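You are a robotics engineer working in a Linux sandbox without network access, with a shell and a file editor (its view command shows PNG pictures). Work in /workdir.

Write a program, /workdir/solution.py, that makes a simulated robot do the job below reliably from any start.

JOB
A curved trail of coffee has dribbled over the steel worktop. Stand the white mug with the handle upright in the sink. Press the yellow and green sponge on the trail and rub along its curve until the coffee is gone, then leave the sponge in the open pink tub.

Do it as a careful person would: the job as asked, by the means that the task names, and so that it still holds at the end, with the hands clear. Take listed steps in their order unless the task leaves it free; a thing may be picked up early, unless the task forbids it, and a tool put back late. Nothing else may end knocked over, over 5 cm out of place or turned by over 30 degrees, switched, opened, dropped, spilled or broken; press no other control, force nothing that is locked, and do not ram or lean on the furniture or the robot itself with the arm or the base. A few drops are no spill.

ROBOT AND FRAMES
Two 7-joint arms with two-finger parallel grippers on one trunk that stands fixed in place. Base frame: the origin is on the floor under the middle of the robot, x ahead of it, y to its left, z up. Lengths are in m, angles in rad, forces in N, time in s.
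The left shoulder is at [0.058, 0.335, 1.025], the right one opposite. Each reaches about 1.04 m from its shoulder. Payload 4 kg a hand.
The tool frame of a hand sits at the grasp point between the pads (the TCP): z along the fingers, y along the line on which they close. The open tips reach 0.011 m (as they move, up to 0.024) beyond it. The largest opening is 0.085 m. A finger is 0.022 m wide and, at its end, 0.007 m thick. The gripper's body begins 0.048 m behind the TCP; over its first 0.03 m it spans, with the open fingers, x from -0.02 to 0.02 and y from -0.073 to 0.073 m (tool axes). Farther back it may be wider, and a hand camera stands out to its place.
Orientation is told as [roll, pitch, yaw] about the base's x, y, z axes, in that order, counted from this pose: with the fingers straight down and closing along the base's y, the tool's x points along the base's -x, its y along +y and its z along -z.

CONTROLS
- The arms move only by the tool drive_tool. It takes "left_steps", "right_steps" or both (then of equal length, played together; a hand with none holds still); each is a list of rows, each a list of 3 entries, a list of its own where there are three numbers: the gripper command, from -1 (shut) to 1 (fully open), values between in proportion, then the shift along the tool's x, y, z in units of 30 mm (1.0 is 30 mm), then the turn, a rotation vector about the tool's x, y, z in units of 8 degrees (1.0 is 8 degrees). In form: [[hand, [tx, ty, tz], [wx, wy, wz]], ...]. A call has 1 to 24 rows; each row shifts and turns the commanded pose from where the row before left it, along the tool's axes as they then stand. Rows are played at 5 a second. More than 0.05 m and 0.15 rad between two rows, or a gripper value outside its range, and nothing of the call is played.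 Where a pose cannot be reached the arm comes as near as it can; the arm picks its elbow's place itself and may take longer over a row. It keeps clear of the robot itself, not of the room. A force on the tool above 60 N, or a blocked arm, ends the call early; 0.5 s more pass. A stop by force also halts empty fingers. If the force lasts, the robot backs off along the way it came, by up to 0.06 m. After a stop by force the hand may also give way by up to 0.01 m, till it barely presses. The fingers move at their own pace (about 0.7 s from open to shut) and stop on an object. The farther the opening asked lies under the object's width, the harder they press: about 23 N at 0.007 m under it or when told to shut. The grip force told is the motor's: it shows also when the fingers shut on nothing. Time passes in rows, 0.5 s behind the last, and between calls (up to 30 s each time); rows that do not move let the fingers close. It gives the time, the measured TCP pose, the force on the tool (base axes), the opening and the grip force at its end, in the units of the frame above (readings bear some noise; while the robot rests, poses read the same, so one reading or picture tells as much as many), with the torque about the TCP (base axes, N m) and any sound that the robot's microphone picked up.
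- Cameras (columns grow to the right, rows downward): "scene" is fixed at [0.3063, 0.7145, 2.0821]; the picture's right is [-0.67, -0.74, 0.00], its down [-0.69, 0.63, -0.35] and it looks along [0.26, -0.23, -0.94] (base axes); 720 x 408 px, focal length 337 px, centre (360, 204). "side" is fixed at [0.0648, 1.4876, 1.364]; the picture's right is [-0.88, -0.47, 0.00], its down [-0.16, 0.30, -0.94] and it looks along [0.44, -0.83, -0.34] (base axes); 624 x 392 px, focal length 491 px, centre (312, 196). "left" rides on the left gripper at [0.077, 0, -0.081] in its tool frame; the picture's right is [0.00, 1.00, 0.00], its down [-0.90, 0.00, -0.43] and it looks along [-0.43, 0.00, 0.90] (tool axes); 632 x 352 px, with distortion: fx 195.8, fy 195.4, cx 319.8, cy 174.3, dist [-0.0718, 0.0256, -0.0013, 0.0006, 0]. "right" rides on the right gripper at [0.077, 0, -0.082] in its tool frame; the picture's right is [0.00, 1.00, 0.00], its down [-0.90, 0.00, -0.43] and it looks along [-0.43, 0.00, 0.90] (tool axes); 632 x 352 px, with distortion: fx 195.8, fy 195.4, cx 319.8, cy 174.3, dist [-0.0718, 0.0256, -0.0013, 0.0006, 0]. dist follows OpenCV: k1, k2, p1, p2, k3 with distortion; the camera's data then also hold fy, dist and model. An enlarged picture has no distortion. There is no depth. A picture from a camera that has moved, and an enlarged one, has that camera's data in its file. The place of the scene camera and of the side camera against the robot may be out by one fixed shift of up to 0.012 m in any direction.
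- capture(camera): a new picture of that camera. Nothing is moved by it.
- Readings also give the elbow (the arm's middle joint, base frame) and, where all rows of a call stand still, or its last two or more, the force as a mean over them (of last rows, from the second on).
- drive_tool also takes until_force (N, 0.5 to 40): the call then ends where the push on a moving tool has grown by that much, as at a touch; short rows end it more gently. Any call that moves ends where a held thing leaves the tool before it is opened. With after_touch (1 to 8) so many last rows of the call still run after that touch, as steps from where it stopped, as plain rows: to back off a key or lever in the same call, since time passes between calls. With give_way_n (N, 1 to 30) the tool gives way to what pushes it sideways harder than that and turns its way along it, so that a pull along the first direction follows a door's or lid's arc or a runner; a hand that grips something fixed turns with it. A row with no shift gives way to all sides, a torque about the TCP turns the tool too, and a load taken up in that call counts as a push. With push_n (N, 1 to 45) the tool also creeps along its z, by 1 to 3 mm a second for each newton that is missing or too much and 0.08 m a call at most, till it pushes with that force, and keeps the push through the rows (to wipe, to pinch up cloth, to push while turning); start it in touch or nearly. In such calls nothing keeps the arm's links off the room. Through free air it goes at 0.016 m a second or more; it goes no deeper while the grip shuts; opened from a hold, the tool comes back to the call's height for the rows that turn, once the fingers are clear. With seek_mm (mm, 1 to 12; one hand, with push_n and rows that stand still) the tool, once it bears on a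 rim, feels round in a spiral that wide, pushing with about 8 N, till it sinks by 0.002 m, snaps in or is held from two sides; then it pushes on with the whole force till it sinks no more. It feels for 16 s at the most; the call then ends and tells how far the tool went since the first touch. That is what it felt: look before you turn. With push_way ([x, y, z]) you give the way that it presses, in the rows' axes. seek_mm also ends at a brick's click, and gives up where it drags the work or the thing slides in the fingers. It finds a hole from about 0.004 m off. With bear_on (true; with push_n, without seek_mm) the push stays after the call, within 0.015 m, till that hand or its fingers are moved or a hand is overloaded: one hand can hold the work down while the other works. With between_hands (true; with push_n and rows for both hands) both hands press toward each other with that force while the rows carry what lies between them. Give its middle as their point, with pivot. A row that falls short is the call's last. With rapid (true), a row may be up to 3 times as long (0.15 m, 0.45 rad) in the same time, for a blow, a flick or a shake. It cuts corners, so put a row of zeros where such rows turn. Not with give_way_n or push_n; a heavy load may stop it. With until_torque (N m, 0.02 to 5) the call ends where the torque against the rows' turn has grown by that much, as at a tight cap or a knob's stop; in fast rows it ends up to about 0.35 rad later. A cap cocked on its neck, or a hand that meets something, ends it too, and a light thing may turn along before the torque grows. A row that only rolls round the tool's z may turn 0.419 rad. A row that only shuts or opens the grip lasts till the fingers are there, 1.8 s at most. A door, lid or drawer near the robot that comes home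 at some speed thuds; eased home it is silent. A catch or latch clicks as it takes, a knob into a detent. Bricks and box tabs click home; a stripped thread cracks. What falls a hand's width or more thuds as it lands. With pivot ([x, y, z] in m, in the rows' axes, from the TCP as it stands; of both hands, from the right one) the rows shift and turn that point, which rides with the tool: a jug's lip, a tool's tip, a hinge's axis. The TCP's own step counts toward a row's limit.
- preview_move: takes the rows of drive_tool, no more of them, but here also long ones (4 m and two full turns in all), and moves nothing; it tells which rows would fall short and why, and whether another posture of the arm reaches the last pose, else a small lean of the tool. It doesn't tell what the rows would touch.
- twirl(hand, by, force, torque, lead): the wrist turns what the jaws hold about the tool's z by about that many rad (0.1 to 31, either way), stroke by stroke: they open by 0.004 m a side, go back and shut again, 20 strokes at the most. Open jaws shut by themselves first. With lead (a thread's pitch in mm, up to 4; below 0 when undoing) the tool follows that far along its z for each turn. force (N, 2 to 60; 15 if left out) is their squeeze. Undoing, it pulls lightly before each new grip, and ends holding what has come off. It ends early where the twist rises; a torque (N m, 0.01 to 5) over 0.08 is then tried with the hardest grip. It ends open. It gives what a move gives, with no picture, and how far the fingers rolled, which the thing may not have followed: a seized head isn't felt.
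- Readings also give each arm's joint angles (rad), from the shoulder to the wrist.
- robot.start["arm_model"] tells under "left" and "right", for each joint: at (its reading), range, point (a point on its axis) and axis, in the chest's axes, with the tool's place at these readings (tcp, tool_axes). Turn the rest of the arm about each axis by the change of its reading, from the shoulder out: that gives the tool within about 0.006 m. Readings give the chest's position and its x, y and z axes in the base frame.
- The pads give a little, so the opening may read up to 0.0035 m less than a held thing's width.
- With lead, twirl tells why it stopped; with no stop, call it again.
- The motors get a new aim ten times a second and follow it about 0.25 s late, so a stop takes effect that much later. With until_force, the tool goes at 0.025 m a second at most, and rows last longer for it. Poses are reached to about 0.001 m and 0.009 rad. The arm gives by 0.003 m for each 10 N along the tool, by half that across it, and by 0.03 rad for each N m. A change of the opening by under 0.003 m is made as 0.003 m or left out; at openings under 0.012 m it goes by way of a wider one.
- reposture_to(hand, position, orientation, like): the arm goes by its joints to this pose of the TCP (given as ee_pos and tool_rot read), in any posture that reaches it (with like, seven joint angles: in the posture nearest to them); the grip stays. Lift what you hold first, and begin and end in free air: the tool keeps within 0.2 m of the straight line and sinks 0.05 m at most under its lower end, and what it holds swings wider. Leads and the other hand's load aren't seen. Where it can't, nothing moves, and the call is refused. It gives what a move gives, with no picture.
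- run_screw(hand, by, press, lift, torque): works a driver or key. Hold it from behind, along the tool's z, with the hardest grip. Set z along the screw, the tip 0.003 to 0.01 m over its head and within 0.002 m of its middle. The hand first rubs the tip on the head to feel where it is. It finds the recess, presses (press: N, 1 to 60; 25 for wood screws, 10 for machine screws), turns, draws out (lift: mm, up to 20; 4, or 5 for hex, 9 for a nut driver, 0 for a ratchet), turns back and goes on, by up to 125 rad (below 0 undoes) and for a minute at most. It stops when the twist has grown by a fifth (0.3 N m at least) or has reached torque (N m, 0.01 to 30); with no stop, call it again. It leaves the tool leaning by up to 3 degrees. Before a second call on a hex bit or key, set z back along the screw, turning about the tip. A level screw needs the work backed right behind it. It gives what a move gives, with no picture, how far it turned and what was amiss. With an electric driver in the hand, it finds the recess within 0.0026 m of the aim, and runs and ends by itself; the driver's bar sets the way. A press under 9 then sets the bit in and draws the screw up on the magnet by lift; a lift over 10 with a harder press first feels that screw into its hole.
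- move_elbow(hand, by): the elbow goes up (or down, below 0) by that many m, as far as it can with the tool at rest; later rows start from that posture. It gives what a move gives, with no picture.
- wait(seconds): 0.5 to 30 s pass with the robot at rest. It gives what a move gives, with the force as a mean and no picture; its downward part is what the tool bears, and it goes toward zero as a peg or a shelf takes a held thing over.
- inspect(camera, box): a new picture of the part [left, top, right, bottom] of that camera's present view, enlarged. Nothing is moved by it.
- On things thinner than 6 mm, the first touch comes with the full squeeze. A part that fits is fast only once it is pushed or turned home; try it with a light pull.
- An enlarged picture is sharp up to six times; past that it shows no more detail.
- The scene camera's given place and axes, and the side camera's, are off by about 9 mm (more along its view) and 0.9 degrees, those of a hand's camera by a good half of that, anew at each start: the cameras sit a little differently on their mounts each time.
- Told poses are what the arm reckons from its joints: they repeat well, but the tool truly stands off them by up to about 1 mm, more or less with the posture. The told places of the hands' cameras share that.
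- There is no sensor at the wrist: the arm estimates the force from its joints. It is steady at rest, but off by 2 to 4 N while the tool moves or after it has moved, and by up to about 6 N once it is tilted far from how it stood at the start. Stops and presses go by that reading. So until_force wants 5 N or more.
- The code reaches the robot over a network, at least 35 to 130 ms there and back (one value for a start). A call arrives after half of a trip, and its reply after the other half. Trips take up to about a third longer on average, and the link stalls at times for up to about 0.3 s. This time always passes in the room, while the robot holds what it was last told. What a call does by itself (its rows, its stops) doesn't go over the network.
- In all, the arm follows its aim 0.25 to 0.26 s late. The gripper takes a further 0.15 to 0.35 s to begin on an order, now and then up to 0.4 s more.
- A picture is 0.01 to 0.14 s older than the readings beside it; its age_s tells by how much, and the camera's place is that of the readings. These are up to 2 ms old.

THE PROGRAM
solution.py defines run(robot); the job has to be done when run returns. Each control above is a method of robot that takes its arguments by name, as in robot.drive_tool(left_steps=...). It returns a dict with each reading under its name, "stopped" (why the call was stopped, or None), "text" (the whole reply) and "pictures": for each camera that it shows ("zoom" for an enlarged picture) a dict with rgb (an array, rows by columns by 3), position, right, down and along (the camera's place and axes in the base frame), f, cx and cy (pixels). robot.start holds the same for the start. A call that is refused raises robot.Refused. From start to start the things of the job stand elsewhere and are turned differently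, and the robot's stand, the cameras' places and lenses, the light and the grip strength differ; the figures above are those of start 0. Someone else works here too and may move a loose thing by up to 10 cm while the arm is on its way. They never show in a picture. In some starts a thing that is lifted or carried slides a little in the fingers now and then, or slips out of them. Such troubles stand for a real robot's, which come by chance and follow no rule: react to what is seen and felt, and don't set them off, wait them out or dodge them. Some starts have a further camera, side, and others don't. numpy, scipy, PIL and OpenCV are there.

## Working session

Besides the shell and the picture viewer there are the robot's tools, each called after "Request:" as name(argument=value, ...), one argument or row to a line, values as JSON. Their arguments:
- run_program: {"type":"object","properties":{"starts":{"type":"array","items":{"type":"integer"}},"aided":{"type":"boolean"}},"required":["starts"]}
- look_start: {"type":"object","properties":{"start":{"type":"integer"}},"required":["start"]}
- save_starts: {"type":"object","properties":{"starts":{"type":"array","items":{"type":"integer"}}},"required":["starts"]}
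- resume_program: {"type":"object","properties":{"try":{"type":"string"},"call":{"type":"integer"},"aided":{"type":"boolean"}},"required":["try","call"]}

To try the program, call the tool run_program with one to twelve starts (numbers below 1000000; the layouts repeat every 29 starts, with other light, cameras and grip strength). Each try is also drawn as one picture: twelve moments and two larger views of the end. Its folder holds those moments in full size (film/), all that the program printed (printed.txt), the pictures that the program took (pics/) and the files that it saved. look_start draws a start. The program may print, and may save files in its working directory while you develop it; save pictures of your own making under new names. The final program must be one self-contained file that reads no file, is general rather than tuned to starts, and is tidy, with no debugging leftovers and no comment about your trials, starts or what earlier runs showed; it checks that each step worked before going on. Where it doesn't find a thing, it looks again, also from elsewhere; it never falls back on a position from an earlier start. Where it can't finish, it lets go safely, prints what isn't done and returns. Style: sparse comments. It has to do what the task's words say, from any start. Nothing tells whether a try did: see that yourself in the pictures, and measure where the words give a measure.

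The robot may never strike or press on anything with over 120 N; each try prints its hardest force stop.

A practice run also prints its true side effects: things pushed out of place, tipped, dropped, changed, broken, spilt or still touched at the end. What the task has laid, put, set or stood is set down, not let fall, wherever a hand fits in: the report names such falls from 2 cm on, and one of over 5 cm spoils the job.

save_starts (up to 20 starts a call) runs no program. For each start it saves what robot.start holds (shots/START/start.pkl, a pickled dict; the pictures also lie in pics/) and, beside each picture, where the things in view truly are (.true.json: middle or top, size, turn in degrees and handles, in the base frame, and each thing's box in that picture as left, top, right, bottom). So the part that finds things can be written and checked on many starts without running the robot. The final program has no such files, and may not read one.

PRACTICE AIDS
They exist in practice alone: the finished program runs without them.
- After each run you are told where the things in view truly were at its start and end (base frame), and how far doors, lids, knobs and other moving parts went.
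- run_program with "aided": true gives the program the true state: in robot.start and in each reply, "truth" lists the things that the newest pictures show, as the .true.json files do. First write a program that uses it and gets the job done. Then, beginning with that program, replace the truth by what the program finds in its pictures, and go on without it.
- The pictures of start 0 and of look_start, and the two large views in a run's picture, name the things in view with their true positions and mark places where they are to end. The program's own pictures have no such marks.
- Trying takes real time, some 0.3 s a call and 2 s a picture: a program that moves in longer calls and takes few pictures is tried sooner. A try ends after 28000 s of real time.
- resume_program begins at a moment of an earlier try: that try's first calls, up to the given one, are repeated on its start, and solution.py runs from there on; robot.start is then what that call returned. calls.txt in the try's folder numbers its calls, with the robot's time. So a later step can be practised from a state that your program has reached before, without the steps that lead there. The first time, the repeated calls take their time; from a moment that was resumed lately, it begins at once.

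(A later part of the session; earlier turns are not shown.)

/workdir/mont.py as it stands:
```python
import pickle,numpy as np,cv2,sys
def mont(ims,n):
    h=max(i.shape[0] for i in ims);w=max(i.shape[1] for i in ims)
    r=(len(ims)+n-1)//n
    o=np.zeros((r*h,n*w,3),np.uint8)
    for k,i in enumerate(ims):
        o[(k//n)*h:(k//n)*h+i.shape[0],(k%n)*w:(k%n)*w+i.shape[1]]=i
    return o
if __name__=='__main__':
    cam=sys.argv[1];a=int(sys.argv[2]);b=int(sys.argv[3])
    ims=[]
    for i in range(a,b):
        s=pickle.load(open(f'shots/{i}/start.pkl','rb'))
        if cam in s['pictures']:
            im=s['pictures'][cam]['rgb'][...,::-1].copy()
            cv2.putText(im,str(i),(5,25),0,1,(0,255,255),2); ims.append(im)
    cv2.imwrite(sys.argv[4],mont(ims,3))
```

View /workdir/v/b.png

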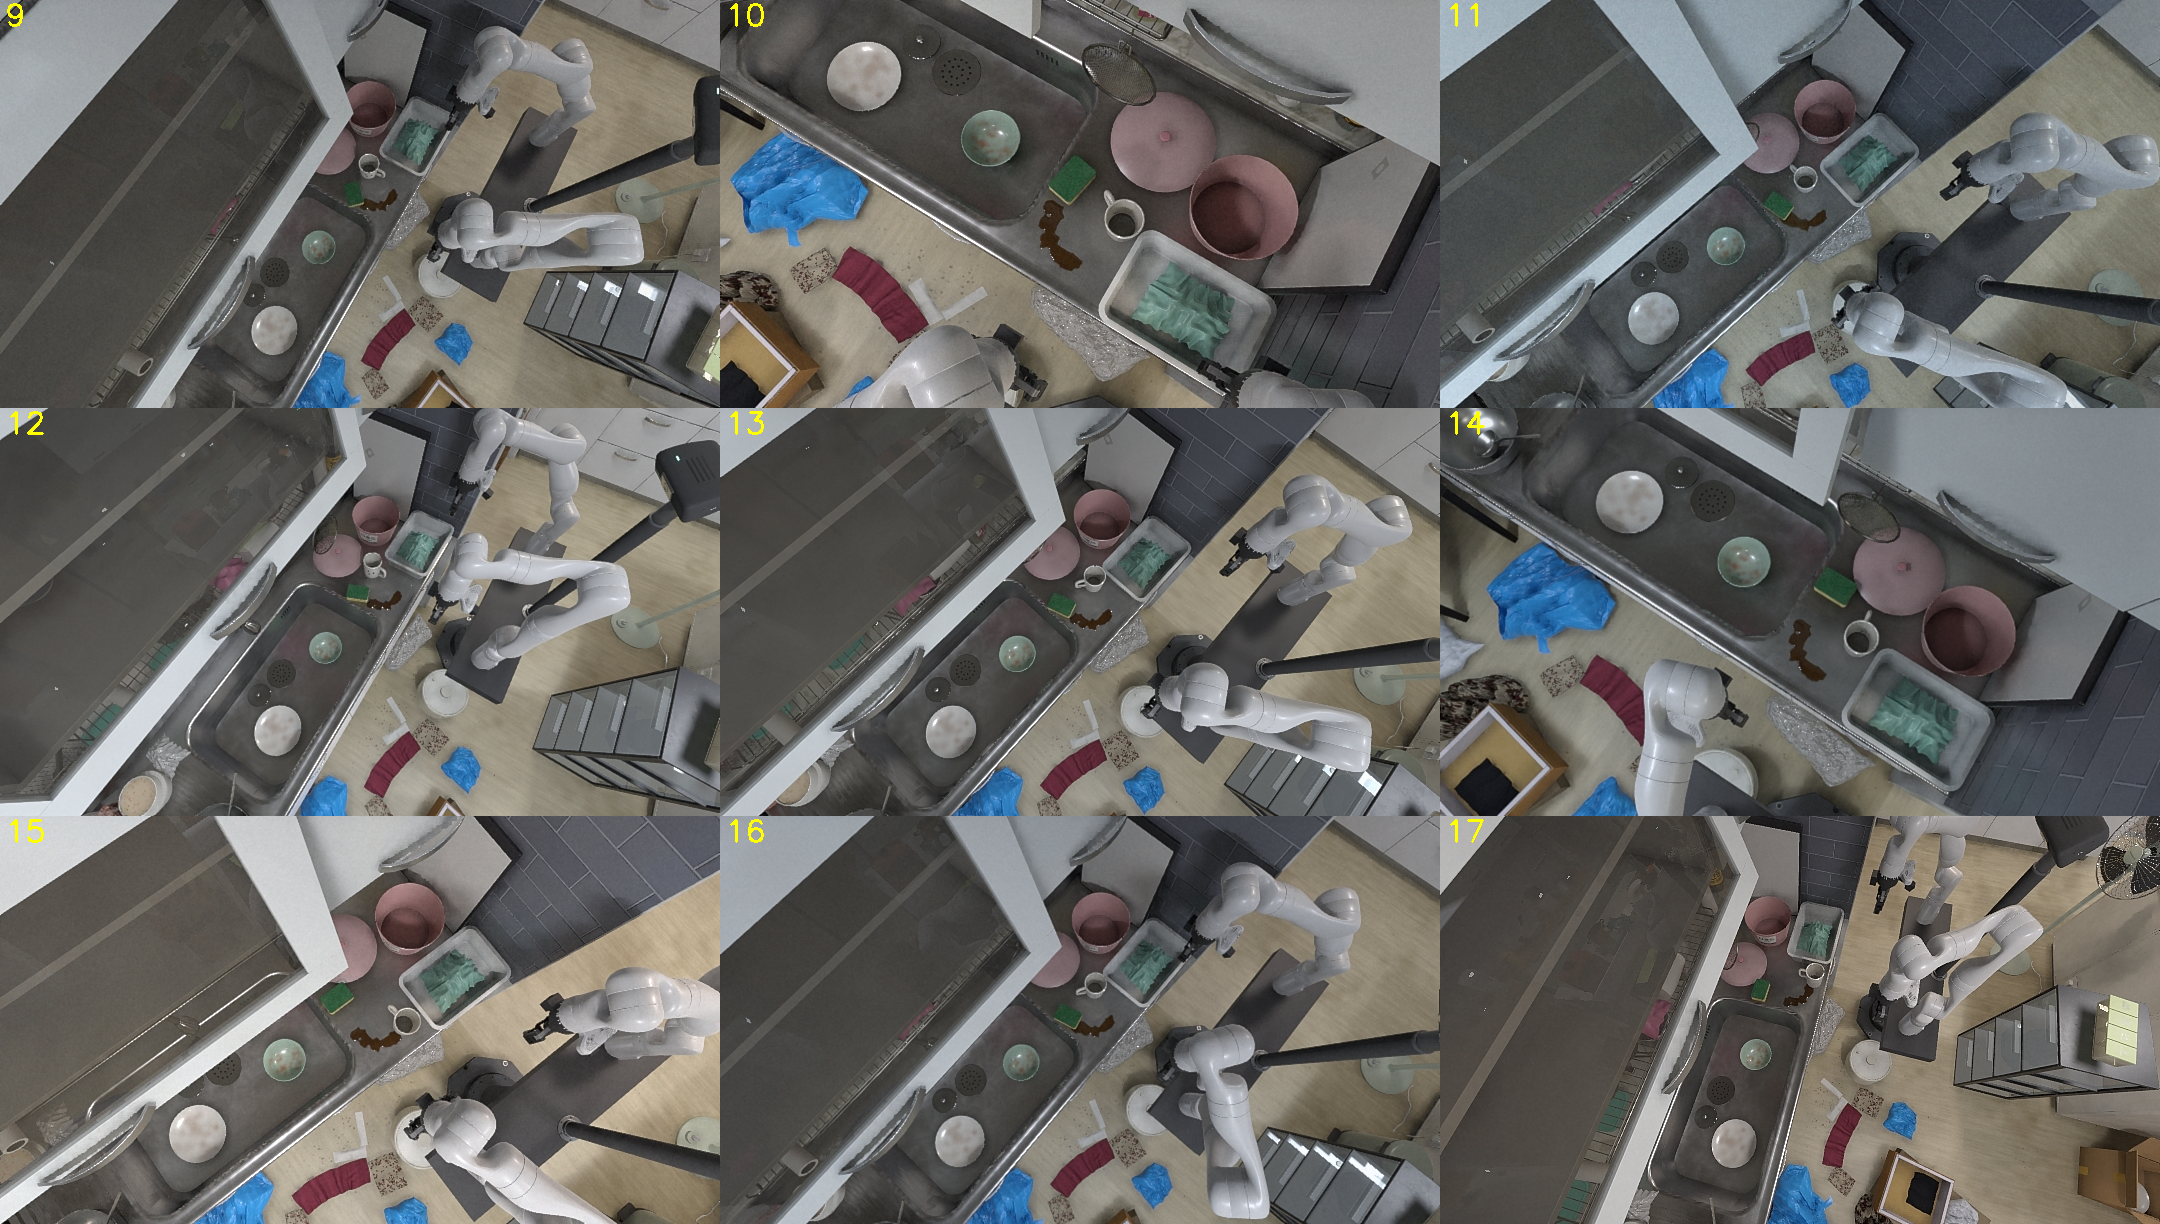

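View /workdir/v/c.png

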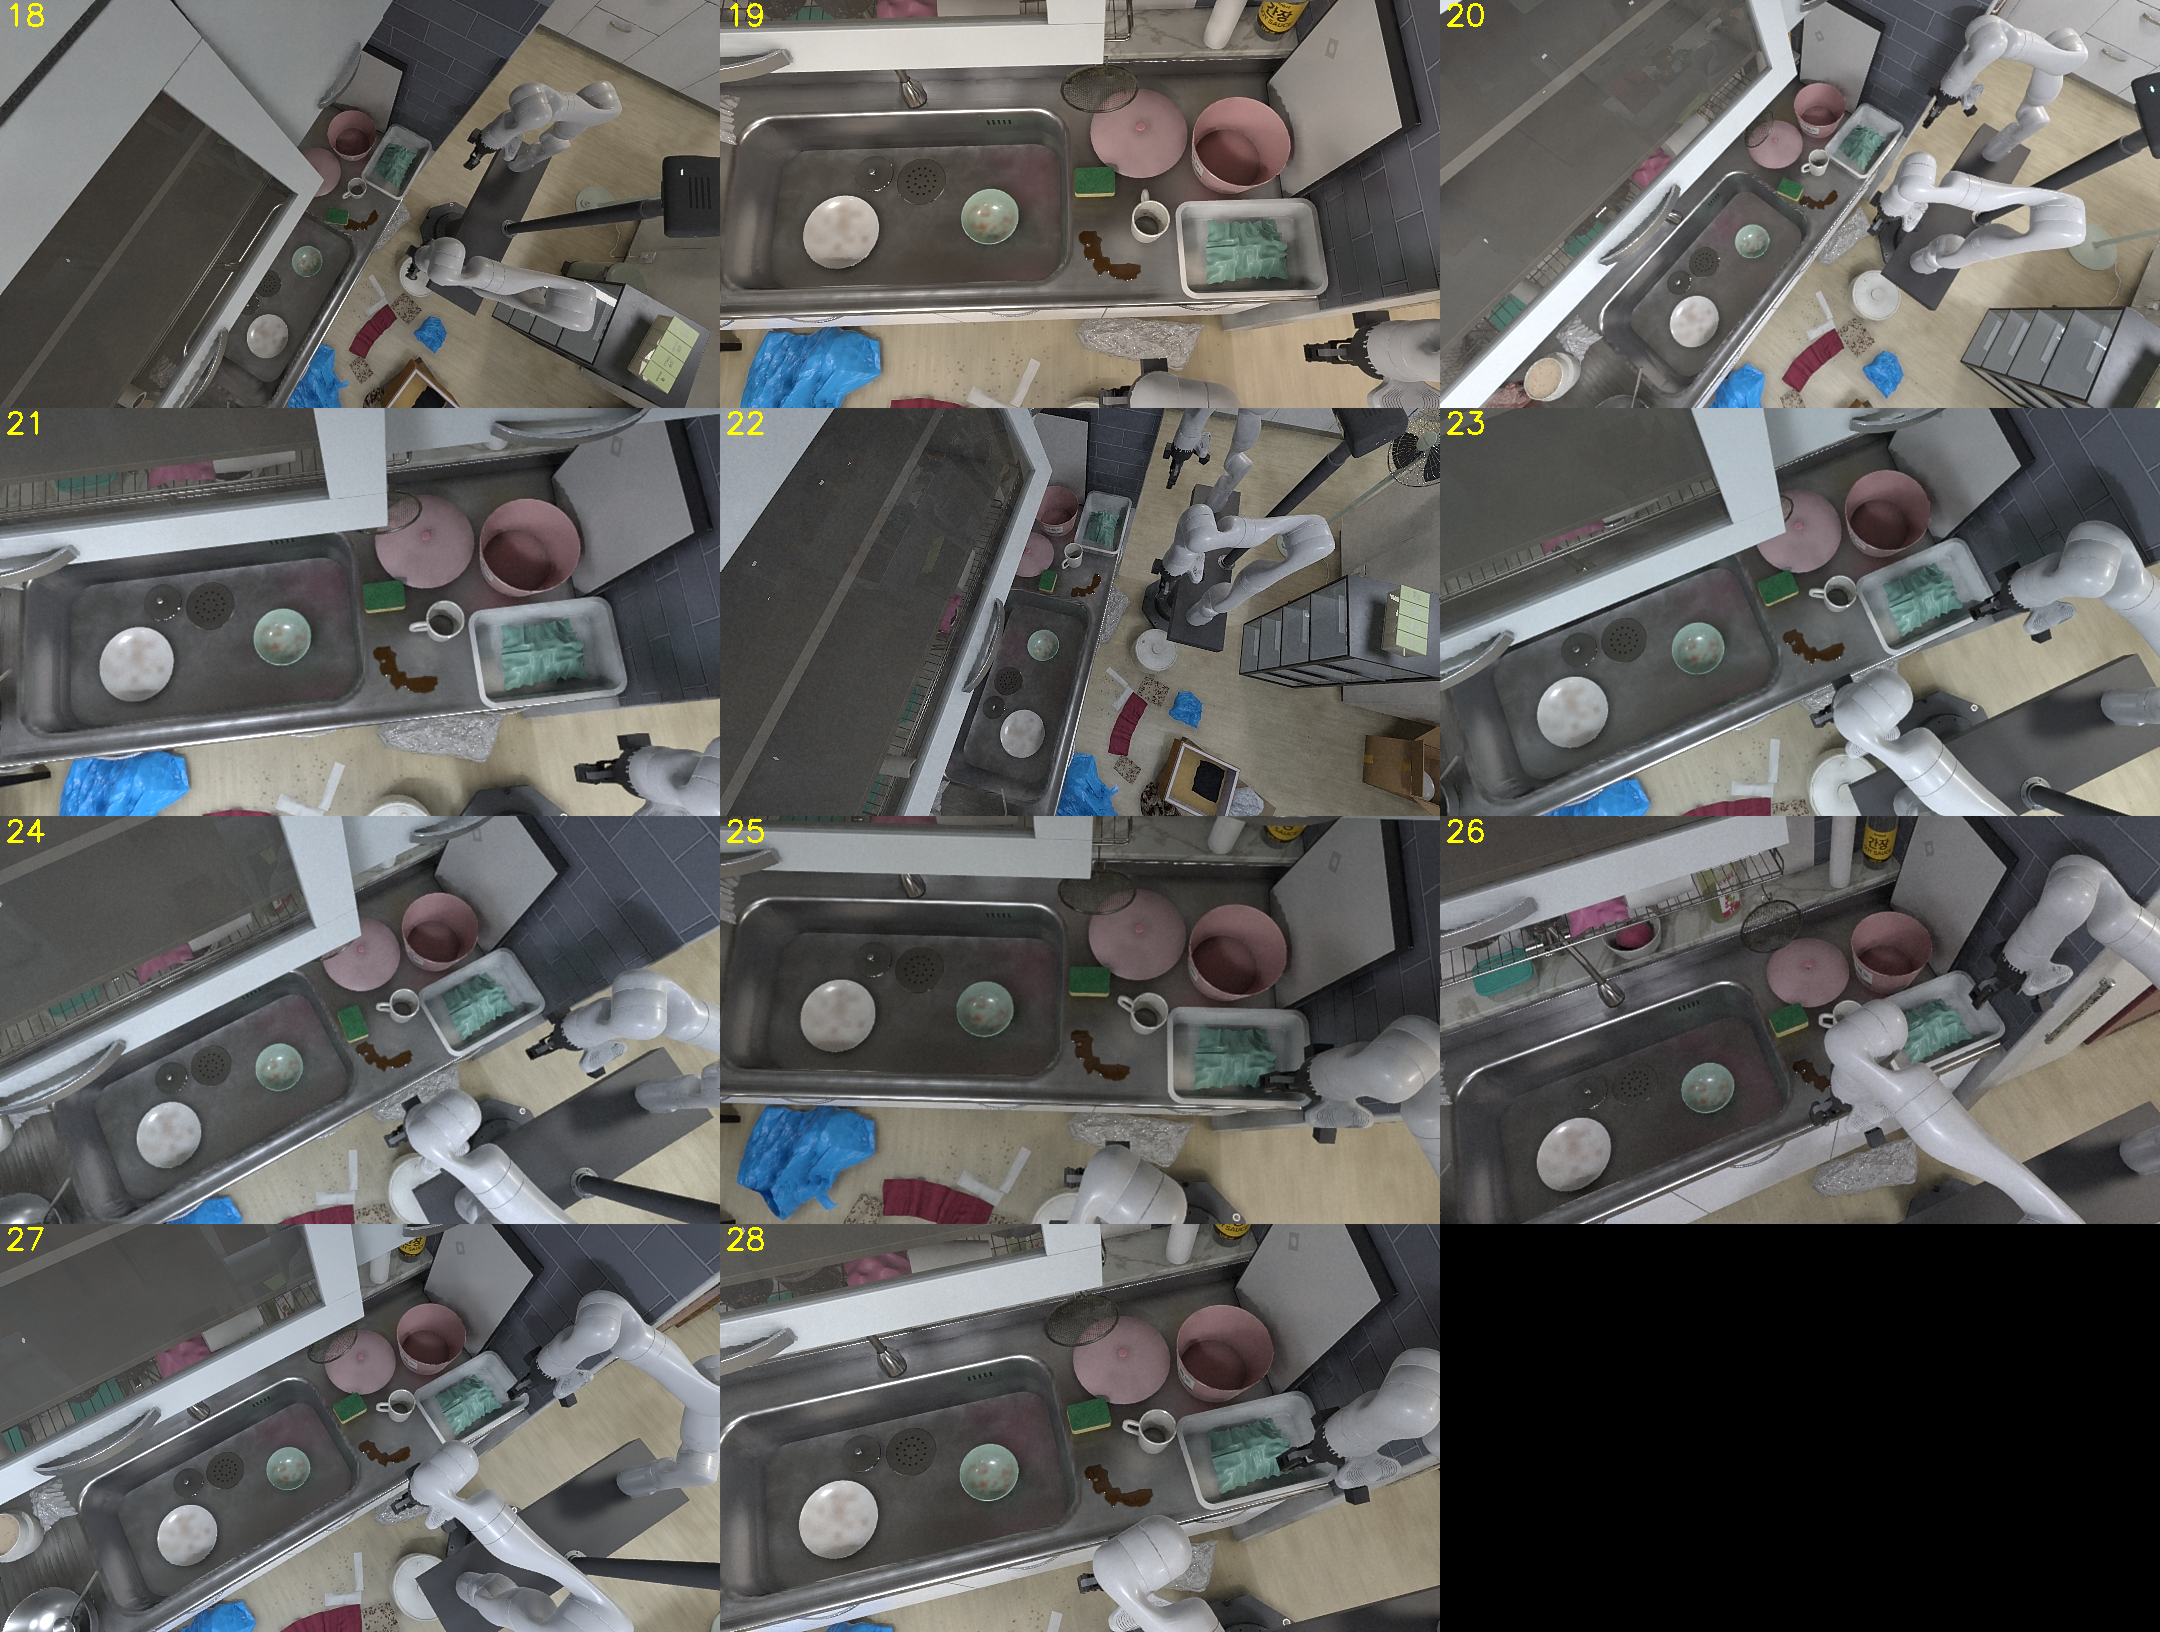

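```bash
cd /workdir; python mont.py side 0 9 v/b.png; python mont.py left 0 9 v/c.png; python - <<'E'
import json,pickle,glob,numpy as np
for i in range(29):
    T={}
    for f in glob.glob(f'shots/{i}/pics/*.true.json'):
        for t in json.load(open(f))['things']: T[t['name']]=t
    s=pickle.load(open(f'shots/{i}/start.pkl','rb'))
    m=T['mug'];sp=T['sponge'];c=np.array(sp['corners'])
    e=[(c[k]-c[k-1])[:2] for k in range(2)]
    l=max(e,key=np.linalg.norm)
    print(i,'mug',m['centre'],m['yaw'],m.get('handles'),'sp',sp['centre'],round(np.degrees(np.arctan2(l[1],l[0]))%180),'sink',T['sink']['top'],T['sink']['yaw'],'tub',T.get('washing tub',{}).get('centre'), 'side' in s['pictures'],s['left_ee_pos'],s['right_ee_pos'],s['chest position'],set(T)-{'mug','sponge','sink','washing tub','draining tray','chopping board','food waste bag'})
E
```

```text
0 mug [0.631, 0.269, 0.91] -91.0 [[0.63, 0.217, 0.917]] sp [0.646, 0.389, 0.876] 175 sink [0.715, 0.85, 0.685] -90.0 tub [0.78, 0.055, 0.923] True [0.3286, 0.4742, 1.1753] [0.4596, 0.0165, 1.1756] [-0.0001, -0.0, 1.0247] set()
1 mug [0.628, 0.311, 0.91] -171.0 [[0.576, 0.304, 0.917]] sp [0.73, 0.43, 0.876] 90 sink [0.715, 0.9, 0.685] -90.0 tub [0.78, 0.105, 0.923] True [0.3631, 0.4049, 1.1757] [0.4589, 0.0291, 1.1754] [0.0, -0.0001, 1.0248] set()
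2 mug [0.65, 0.263, 0.91] 60.0 [[0.677, 0.309, 0.917]] sp [0.662, 0.399, 0.876] 177 sink [0.715, 0.85, 0.685] -90.0 tub [0.78, 0.055, 0.923] True [0.3418, 0.5067, 1.1751] [0.3711, 0.0632, 1.1761] [-0.0002, 0.0001, 1.0249] set()
3 mug [0.7, 0.263, 0.91] 60.0 [[0.727, 0.309, 0.917]] sp [0.727, 0.397, 0.876] 173 sink [0.765, 0.85, 0.685] -90.0 tub [0.83, 0.055, 0.923] True [0.302, 0.3469, 1.2282] [0.3721, 0.057, 1.1762] [-0.0001, 0.0001, 1.0247] set()
4 mug [0.65, 0.313, 0.91] 60.0 [[0.677, 0.359, 0.917]] sp [0.651, 0.447, 0.876] 159 sink [0.715, 0.9, 0.685] -90.0 tub [0.78, 0.105, 0.923] True [0.3267, 0.4353, 1.2034] [0.3762, 0.015, 1.176] [0.0002, -0.0, 1.0248] set()
5 mug [0.694, 0.267, 0.91] -7.0 [[0.745, 0.26, 0.917]] sp [0.78, 0.38, 0.876] 90 sink [0.765, 0.85, 0.685] -90.0 tub [0.83, 0.055, 0.923] True [0.3657, 0.4017, 1.1759] [0.4599, 0.0084, 1.1759] [0.0, -0.0001, 1.0246] set()
6 mug [0.635, 0.251, 0.91] -178.0 [[0.583, 0.25, 0.917]] sp [0.78, 0.38, 0.876] 90 sink [0.765, 0.85, 0.685] -90.0 tub [0.83, 0.055, 0.923] True [0.3614, 0.4054, 1.1758] [0.3727, 0.0523, 1.176] [-0.0, -0.0001, 1.025] set()
7 mug [0.706, 0.269, 0.91] 179.0 [[0.654, 0.27, 0.917]] sp [0.78, 0.38, 0.876] 90 sink [0.765, 0.85, 0.685] -90.0 tub [0.83, 0.055, 0.923] True [0.346, 0.4186, 1.222] [0.4568, 0.0521, 1.1754] [0.0001, 0.0002, 1.0249] set()
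8 mug [0.545, 0.313, 0.91] 4.0 [[0.597, 0.317, 0.917]] sp [0.679, 0.422, 0.876] 101 sink [0.715, 0.9, 0.685] -90.0 tub [0.78, 0.105, 0.923] True [0.3518, 0.4142, 1.1757] [0.3763, 0.0055, 1.1754] [-0.0001, -0.0, 1.0247] set()
9 mug [0.639, 0.266, 0.91] -178.0 [[0.587, 0.265, 0.917]] sp [0.658, 0.39, 0.876] 135 sink [0.715, 0.85, 0.685] -90.0 tub [0.78, 0.055, 0.923] True [0.3131, 0.4442, 1.1755] [0.4568, 0.0507, 1.1751] [0.0001, 0.0001, 1.0247] set()
10 mug [0.65, 0.313, 0.91] 60.0 [[0.677, 0.359, 0.917]] sp [0.674, 0.444, 0.876] 169 sink [0.715, 0.9, 0.685] -90.0 tub [0.78, 0.105, 0.923] True [0.3161, 0.3348, 1.2323] [0.4597, 0.0094, 1.1756] [0.0001, 0.0001, 1.0247] set()
11 mug [0.716, 0.267, 0.91] 3.0 [[0.768, 0.269, 0.917]] sp [0.699, 0.394, 0.876] 13 sink [0.765, 0.85, 0.685] -90.0 tub [0.83, 0.055, 0.923] True [0.326, 0.4348, 1.1749] [0.3753, 0.0207, 1.2234] [-0.0002, -0.0001, 1.0248] set()
12 mug [0.658, 0.262, 0.91] 172.0 [[0.606, 0.269, 0.917]] sp [0.671, 0.393, 0.876] 22 sink [0.715, 0.85, 0.685] -90.0 tub [0.78, 0.055, 0.923] True [0.3332, 0.4297, 1.1758] [0.4595, 0.005, 1.1755] [-0.0001, 0.0001, 1.0248] set()
13 mug [0.7, 0.263, 0.91] 60.0 [[0.727, 0.309, 0.917]] sp [0.72, 0.399, 0.876] 17 sink [0.765, 0.85, 0.685] -90.0 tub [0.83, 0.055, 0.923] True [0.2976, 0.4549, 1.222] [0.3755, 0.0223, 1.2239] [-0.0001, -0.0, 1.0248] set()
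14 mug [0.655, 0.261, 0.91] 12.0 [[0.707, 0.271, 0.917]] sp [0.73, 0.38, 0.876] 90 sink [0.715, 0.85, 0.685] -90.0 tub [0.78, 0.055, 0.923] True [0.3336, 0.4289, 1.1755] [0.3986, -0.418, 1.1758] [0.0001, -0.0, 1.0251] {'fridge freezer door'}
15 mug [0.599, 0.261, 0.91] 6.0 [[0.651, 0.267, 0.917]] sp [0.78, 0.38, 0.876] 90 sink [0.765, 0.85, 0.685] -90.0 tub [0.83, 0.055, 0.923] True [0.3722, 0.3961, 1.1748] [0.3727, 0.0487, 1.2001] [-0.0001, 0.0001, 1.025] set()
16 mug [0.65, 0.263, 0.91] 60.0 [[0.677, 0.309, 0.917]] sp [0.65, 0.395, 0.876] 13 sink [0.715, 0.85, 0.685] -90.0 tub [0.78, 0.055, 0.923] True [0.3048, 0.3449, 1.2304] [0.4587, 0.0307, 1.1758] [-0.0, -0.0, 1.0249] set()
17 mug [0.572, 0.266, 0.91] -2.0 [[0.624, 0.265, 0.917]] sp [0.78, 0.38, 0.876] 90 sink [0.765, 0.85, 0.685] -90.0 tub [0.83, 0.055, 0.923] True [0.297, 0.4553, 1.1751] [0.3718, 0.0539, 1.2038] [0.0, 0.0001, 1.0249] set()
18 mug [0.7, 0.263, 0.91] 60.0 [[0.727, 0.309, 0.917]] sp [0.707, 0.395, 0.876] 22 sink [0.765, 0.85, 0.685] -90.0 tub [0.83, 0.055, 0.923] True [0.3675, 0.4002, 1.1754] [0.3761, 0.0033, 1.2266] [0.0, -0.0001, 1.0249] set()
19 mug [0.684, 0.265, 0.91] 4.0 [[0.736, 0.269, 0.917]] sp [0.78, 0.38, 0.876] 90 sink [0.765, 0.85, 0.685] -90.0 tub [0.83, 0.055, 0.923] True [0.3231, 0.3287, 1.2257] [0.3758, 0.0205, 1.2208] [-0.0, -0.0001, 1.0247] set()
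20 mug [0.65, 0.313, 0.91] 60.0 [[0.677, 0.359, 0.917]] sp [0.671, 0.449, 0.876] 13 sink [0.715, 0.9, 0.685] -90.0 tub [0.78, 0.105, 0.923] True [0.3174, 0.441, 1.1757] [0.3737, 0.0462, 1.1987] [0.0002, -0.0001, 1.0247] set()
21 mug [0.693, 0.275, 0.91] 92.0 [[0.691, 0.328, 0.917]] sp [0.78, 0.38, 0.876] 90 sink [0.765, 0.85, 0.685] -90.0 tub [0.83, 0.055, 0.923] True [0.2687, 0.3732, 1.2298] [0.3719, 0.0561, 1.1758] [-0.0001, -0.0001, 1.0249] set()
22 mug [0.7, 0.263, 0.91] 60.0 [[0.727, 0.309, 0.917]] sp [0.78, 0.38, 0.876] 90 sink [0.765, 0.85, 0.685] -90.0 tub [0.83, 0.055, 0.923] True [0.3358, 0.4266, 1.2139] [0.376, 0.0015, 1.2251] [-0.0001, -0.0002, 1.0247] set()
23 mug [0.65, 0.313, 0.91] 60.0 [[0.677, 0.359, 0.917]] sp [0.73, 0.43, 0.876] 90 sink [0.715, 0.9, 0.685] -90.0 tub [0.78, 0.105, 0.923] True [0.3961, 0.4227, 1.1748] [0.4557, 0.0611, 1.1757] [0.0001, -0.0002, 1.0248] {'sieve'}
24 mug [0.65, 0.263, 0.91] 60.0 [[0.677, 0.309, 0.917]] sp [0.674, 0.392, 0.876] 172 sink [0.715, 0.85, 0.685] -90.0 tub [0.78, 0.055, 0.923] True [0.3591, 0.4079, 1.1756] [0.3711, 0.0636, 1.176] [-0.0, 0.0, 1.0248] set()
25 mug [0.65, 0.263, 0.91] 60.0 [[0.677, 0.309, 0.917]] sp [0.73, 0.38, 0.876] 90 sink [0.715, 0.85, 0.685] -90.0 tub [0.78, 0.055, 0.923] True [0.3054, 0.343, 1.2331] [0.4586, 0.0275, 1.176] [0.0001, -0.0001, 1.0249] set()
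26 mug [0.65, 0.263, 0.91] 60.0 [[0.677, 0.309, 0.917]] sp [0.73, 0.38, 0.876] 90 sink [0.715, 0.85, 0.685] -90.0 tub [0.78, 0.055, 0.923] True [0.3654, 0.4032, 1.1759] [0.459, 0.0188, 1.1756] [0.0001, -0.0001, 1.0248] set()
27 mug [0.65, 0.263, 0.91] 60.0 [[0.677, 0.309, 0.917]] sp [0.73, 0.38, 0.876] 90 sink [0.715, 0.85, 0.685] -90.0 tub [0.78, 0.055, 0.923] True [0.3724, 0.3956, 1.1756] [0.4585, 0.0165, 1.175] [0.0, -0.0002, 1.0248] set()
28 mug [0.65, 0.263, 0.91] 60.0 [[0.677, 0.309, 0.917]] sp [0.73, 0.38, 0.876] 90 sink [0.715, 0.85, 0.685] -90.0 tub [0.78, 0.055, 0.923] True [0.3468, 0.4182, 1.1755] [0.4561, 0.0556, 1.1755] [-0.0001, -0.0001, 1.0248] set()
```

View /workdir/v/b.png

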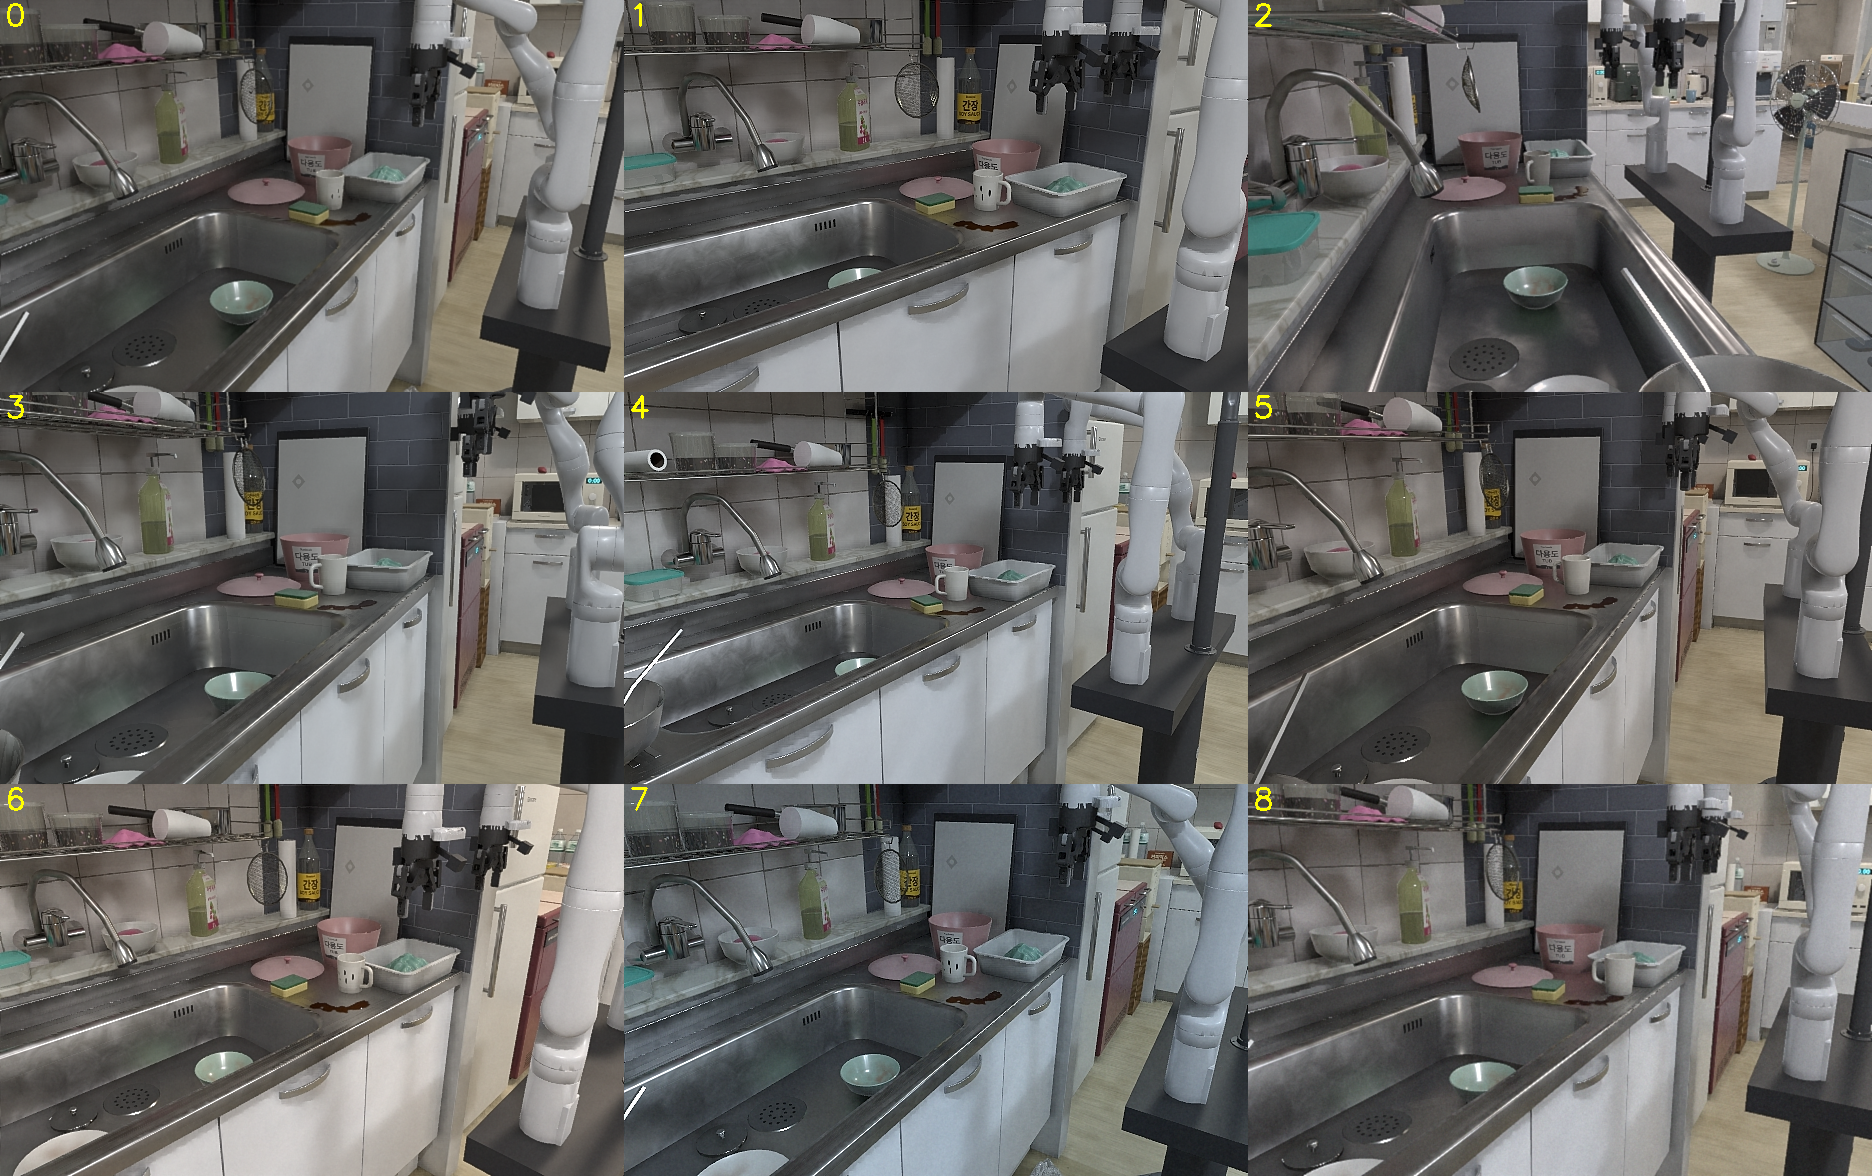

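```bash
cd /workdir; cat > tri.py <<'E'
import pickle,numpy as np,json
np.set_printoptions(precision=3,suppress=True)
def off(i):
    for t in json.load(open(f'shots/{i}/pics/000_scene.true.json'))['things']:
        if t['name']=='sink': return np.array(t['top'])-[0.715,0.85,0.685]
def tri(obs):
    A=np.zeros((3,3));b=np.zeros(3);L=[]
    for i,c,u,v in obs:
        p=pickle.load(open(f'shots/{i}/start.pkl','rb'))['pictures'][c]
        d=p['along']+p['right']*(u-p['cx'])/p['f']+p['down']*(v-p['cy'])/p['f'];d/=np.linalg.norm(d)
        M=np.eye(3)-np.outer(d,d);o=p['position']-off(i);A+=M;b+=M@o;L.append((M,o))
    x=np.linalg.solve(A,b);return x,np.array([np.linalg.norm(M@(x-o)) for M,o in L])
print('door corner',tri([(19,'scene',383,64),(21,'scene',387,118),(15,'scene',346,164),(13,'scene',344,114),(18,'scene',323,183),(14,'scene',393,122),(0,'scene',375,68),(17,'scene',317,60),(26,'scene',348,27)]))
print('sieve',tri([(19,'scene',379,89),(6,'scene',388,52),(6,'side',266,94),(7,'side',266,96),(2,'side',222,85),(1,'side',292,90)]))
print('tap',tri([(19,'scene',195,100),(6,'scene',208,52),(6,'side',127,178),(2,'side',184,190),(0,'side',128,190)]))
print('bowl',tri([(19,'scene',270,216),(6,'scene',273,178),(0,'side',241,297),(2,'side',288,280),(0,'scene',315,244)]))
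print('plate',tri([(19,'scene',121,231),(6,'scene',128,177),(0,'scene',241,318),(17,'scene',293,327)]))
print('drain',tri([(19,'scene',202,182),(6,'scene',211,138),(0,'side',145,348),(2,'side',237,358),(0,'scene',262,259)]))
print('plug',tri([(19,'scene',155,174),(6,'scene',166,127),(0,'side',85,380),(0,'scene',234,275)]))
print('lid knob',tri([(19,'scene',420,127),(6,'scene',431,102),(0,'side',266,183),(1,'side',313,180),(0,'scene',357,144)]))
print('rack corner',tri([(2,'side',205,38),(1,'side',318,45),(0,'side',243,50),(6,'side',282,58)]))
E
python tri.py
```

```text
door corner (array([0.624, 0.393, 1.578]), array([0.004, 0.01 , 0.019, 0.029, 0.024, 0.042, 0.007, 0.016, 0.012]))
sieve (array([0.821, 0.375, 1.178]), array([0.017, 0.022, 0.007, 0.007, 0.007, 0.013]))
tap (array([0.891, 0.78 , 1.015]), array([0.019, 0.022, 0.005, 0.004, 0.004]))
bowl (array([0.688, 0.647, 0.746]), array([0.018, 0.029, 0.018, 0.007, 0.024]))
plate (array([0.655, 1.025, 0.762]), array([0.021, 0.029, 0.024, 0.016]))
drain (array([0.806, 0.847, 0.688]), array([0.02 , 0.032, 0.017, 0.006, 0.026]))
plug (array([0.834, 0.98 , 0.682]), array([0.02 , 0.03 , 0.016, 0.031]))
lid knob (array([0.862, 0.261, 0.891]), array([0.013, 0.03 , 0.016, 0.008, 0.027]))
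rack corner (array([0.879, 0.268, 1.285]), array([0.023, 0.039, 0.05 , 0.025]))
```

```bash
cd /workdir; cat > motion.py <<'E'
import numpy as np
import cv2
from scipy.spatial.transform import Rotation as Rot

DOWN = np.diag([-1.0, 1.0, -1.0])
UP = np.array([0.0, 0.0, 1.0])
SHOULDER = np.array([0.058, 0.335, 1.025])
rad = np.radians


def unit(a):
    return np.array([np.cos(a), np.sin(a), 0.0])


def attitude(yaw, lean):
    return Rot.from_rotvec([lean[1], -lean[0], 0]).as_matrix() @ Rot.from_euler('z', yaw).as_matrix() @ DOWN


class Arm:
    def __init__(self, robot, side):
        self.robot, self.side = robot, side
        self.last = robot.start
        self.grip = 1.0
        self.yaw = 0.0
        self.read(robot.start)

    def read(self, r):
        self.last = r
        self.pos = np.array(r[self.side + '_ee_pos'])
        self.R = Rot.from_euler('xyz', r[self.side + '_tool_rot']).as_matrix() @ DOWN
        self.width = r[self.side + '_grip_width']
        self.force = np.array(r[self.side + '_contact_force'])
        z = self.R[:, 2]
        s = np.hypot(z[0], z[1])
        self.lean = z[:2] * (np.arctan2(s, -z[2]) / max(s, 1e-9))
        M = attitude(0, self.lean).T @ self.R
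        yaw = -np.arctan2(M[1, 0], M[0, 0])
        self.yaw += (yaw - self.yaw + np.pi) % (2 * np.pi) - np.pi
        return r

    def play(self, poses, **kw):
        p, R, rows = self.pos, self.R, []
        for q, Q in poses:
            rows.append([float(self.grip), (R.T @ (q - p) / 0.03).tolist(),
                         (Rot.from_matrix(R.T @ Q).as_rotvec() / rad(8)).tolist()])
            p, R = q, Q
        return self.read(self.robot.drive_tool(**{self.side + '_steps': rows}, **kw))

    def go(self, pos=None, yaw=None, lean=None, step=0.035, turn=0.13, **kw):
        a = np.r_[self.pos, self.yaw, self.lean]
        b = np.r_[self.pos if pos is None else pos, self.yaw if yaw is None else yaw, self.lean if lean is None else np.array(lean)[:2]]
        n = int(max(1, np.ceil(np.linalg.norm((b - a)[:3]) / step), np.ceil(np.linalg.norm((b - a)[3:]) / turn)))
        path = [a + (b - a) * k / n for k in range(1, n + 1)]
        for i in range(0, n, 24):
            for s in path[i:i+24]: self.yaw = s[3]
            r = self.play([(s[:3], attitude(s[3], s[4:])) for s in path[i:i + 24]], **kw)
            if r['stopped']:
                break
        return r
E
cat > explore.py <<'E'
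import pickle
def st(a,tag):
    r=a.last
    print(tag,r['time'],np.round(a.pos,4),round(np.degrees(a.yaw),1),np.round(np.degrees(a.lean),1),a.width,a.force,r[a.side+'_joint angles'],r[a.side+'_elbow'],r['stopped'],list(r.get('pictures',{})))
def run(robot):
    L=Arm(robot,'left');Rr=Arm(robot,'right')
    Rr.go(Rr.pos+[-0.12,0,0]); st(Rr,'r')
    L.go([0.58,0.33,1.15],rad(-10),[rad(8),0]); st(L,'a'); print(L.last['text'])
    r=robot.capture(camera='left'); print(r['text'])
    r=robot.inspect(camera='left',box=[200,60,440,240]); print(r['text'],{k:(v.shape if k=='rgb' else v) for k,v in r['pictures']['zoom'].items()})
    r=robot.inspect(camera='left',box=[0,0,632,352]); print(r['text'],{k:(v.shape if k=='rgb' else v) for k,v in r['pictures']['zoom'].items()})
    L.go([0.60,0.33,1.10],rad(-180),[rad(20),0]); st(L,'b')
    r=robot.capture(camera='left')
    L.go([0.60,0.70,1.05],rad(-145),rad(20)*unit(rad(35))); st(L,'c')
    r=robot.capture(camera='left')
    L.go([0.66,0.15,1.10],rad(-198),rad(22)*unit(rad(-18))); st(L,'d')
    r=robot.capture(camera='left')
E
python - <<'E'
import sys; sys.path.insert(0,'/workdir')
from motion import *
print(attitude(0,[0.3,0])[:,2], attitude(0,[0,0.3])[:,2])
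E
```

```text
[ 0.29552021  0.         -0.95533649] [ 0.          0.29552021 -0.95533649]
```

```bash
cd /workdir; cat motion.py explore.py > solution.py
```

```text
(no output)
```

Request:
run_program(
  starts=[0],
)

```text
start 0: the program ran to its end; ended at 18 s after 11 calls; force stops 0; side effects: none; picture: runs/003_start0/film.png
truly, at the start (base frame, m): mug middle [0.631, 0.269, 0.91], turned -91.0 degrees; sink top [0.715, 0.85, 0.685], turned -90.0 degrees; sponge middle [0.646, 0.389, 0.876]; washing tub middle [0.78, 0.055, 0.923], turned -90.0 degrees; food waste bag middle [0.556, 0.038, 0.891], its own corners [[0.481, 0.133, 0.864], [0.486, -0.055, 0.864], [0.63, -0.04, 0.864], [0.631, 0.117, 0.864]], 63% lying open; draining tray middle [0.55, 0.047, 0.897], turned -90.0 degrees; chopping board middle [0.825, -0.091, 1.09], turned 180.0 degrees
truly, at the end (base frame, m): mug middle [0.631, 0.269, 0.91], turned -91.0 degrees; sink top [0.715, 0.85, 0.685], turned -90.0 degrees; sponge middle [0.646, 0.389, 0.876]; washing tub middle [0.78, 0.055, 0.923], turned -90.0 degrees; food waste bag middle [0.556, 0.038, 0.891], its own corners [[0.481, 0.133, 0.864], [0.486, -0.055, 0.864], [0.63, -0.04, 0.864], [0.631, 0.117, 0.864]], 63% lying open; draining tray middle [0.55, 0.047, 0.897], turned -90.0 degrees; sieve middle [0.827, 0.375, 1.182], turned -90.0 degrees; chopping board middle [0.825, -0.091, 1.09], turned 180.0 degrees; tub lid middle [0.86, 0.265, 0.882], turned -90.0 degrees; kitchen roll middle [1.048, 0.082, 1.11], turned -90.0 degrees
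truly, parts that move: tap spout turns from -35 (shut) to 25 (open) degrees: 0 at the start, 0 to 0 on the way, 0 at the end
r 1.4 [0.3391 0.0168 1.1766] 0.0 [0.2 0.1] 0.0851 [-0.3 -2.3 -0.3] [0.766, 0.34, -0.209, 1.033, 0.073, 1.772, 2.192] [0.164, -0.2381, 1.422] None []
a 3.8 [0.58   0.3296 1.1496] -10.1 [ 7.8 -0.1] 0.0851 [ 0.3 -0.7 -2. ] [-0.072, 0.414, -0.124, 1.016, 0.052, 1.58, -3.0] [0.2271, 0.347, 1.4099] None []
time: 3.8
left_ee_pos: [0.58, 0.3296, 1.1496]
left_tool_rot: [0.023, -0.135, -0.178]
left_contact_force: [0.3, -0.7, -2.0]
left_torque: [-0.06, 0.0, -0.09]
left_grip_width: 0.0851
left_grip_force: 0.0
left_joint angles: [-0.072, 0.414, -0.124, 1.016, 0.052, 1.58, -3.0]
left_elbow: [0.2271, 0.347, 1.4099]
right_ee_pos: [0.3395, 0.0163, 1.1756]
right_tool_rot: [0.0, -0.002, 0.0]
right_contact_force: [0.3, -2.2, 0.5]
right_torque: [0.34, 0.17, 0.04]
right_grip_width: 0.0851
right_grip_force: 0.0
right_joint angles: [0.763, 0.34, -0.209, 1.035, 0.072, 1.77, 2.196]
right_elbow: [0.1651, -0.238, 1.4221]
left joints allow a turn about the tool's z of: [6.283, 0.0]
chest position: [-0.0001, -0.0, 1.0247]
chest axes: [[1.0, 0.0, 0.0], [0.0, 1.0, 0.0], [0.0, 0.0, 1.0]]
taken
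1.88 times; it has an f, cx and cy of its own {'position': array([0.4929, 0.3432, 1.2191]), 'right': array([0.1726, 0.9847, 0.0221]), 'down': array([ 0.8211, -0.1562,  0.549 ]), 'along': array([ 0.5441, -0.0766, -0.8355]), 'f': 367.2, 'cx': 315.9, 'cy': 223.2, 'age_s': 0.045, 'rgb': (351, 632, 3)}
0.95 times; it has an f, cx and cy of its own {'position': array([0.4927, 0.3433, 1.2192]), 'right': array([0.1724, 0.9848, 0.022 ]), 'down': array([ 0.8207, -0.156 ,  0.5497]), 'along': array([ 0.5447, -0.0767, -0.8351]), 'f': 186.4, 'cx': 319.3, 'cy': 173.0, 'age_s': 0.025, 'rgb': (351, 632, 3)}
b 9.2 [0.5997 0.3303 1.1   ] -180.0 [20. -0.] 0.0851 [ 1.1  0.  -0.6] [-0.499, 0.38, -0.744, 1.377, 0.34, 1.141, -0.253] [0.1902, 0.409, 1.4169] None []
c 12.8 [0.6009 0.6998 1.052 ] -145.2 [16.6 11.5] 0.0851 [ 1.8 -0.8 -0.4] [-0.84, 0.644, -0.499, 1.061, 0.368, 1.154, -0.22] [0.2229, 0.5201, 1.3629] None []
d 17.5 [0.6614 0.1512 1.0991] -197.4 [20.8 -6.7] 0.0851 [ 1.9 -1.9 -0.5] [-0.096, 0.59, -0.756, 1.094, 0.487, 1.222, -0.271] [0.2881, 0.359, 1.377] None []
```

```bash
cd /workdir; ls runs/003_start0 runs/003_start0/pics; cat runs/003_start0/calls.txt | cut -c1-200; cat > pm.py <<'E'
import sys,cv2
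from mont import mont
cv2.imwrite('v/m.png',mont([cv2.imread(f) for f in sys.argv[2:]],int(sys.argv[1])))
E
python pm.py 2 $(ls runs/003_start0/pics/*.png | grep -v 000_)
```

```text
runs/003_start0:
calls.txt
film
film.png
pics
printed.txt
solution.py

runs/003_start0/pics:
000_left.json
000_left.png
000_right.json
000_right.png
000_scene.json
000_scene.png
000_side.json
000_side.png
003_left.json
003_left.png
004_zoom.json
004_zoom.png
005_zoom.json
005_zoom.png
008_left.json
008_left.png
010_left.json
010_left.png
013_left.json
013_left.png
1 1.4 s drive_tool
2 3.8 s drive_tool
3 3.8 s capture
4 3.9 s inspect
5 4.0 s inspect
6 9.2 s drive_tool
7 9.3 s capture
8 12.8 s drive_tool
9 12.9 s capture
10 17.5 s drive_tool
11 17.5 s capture
```

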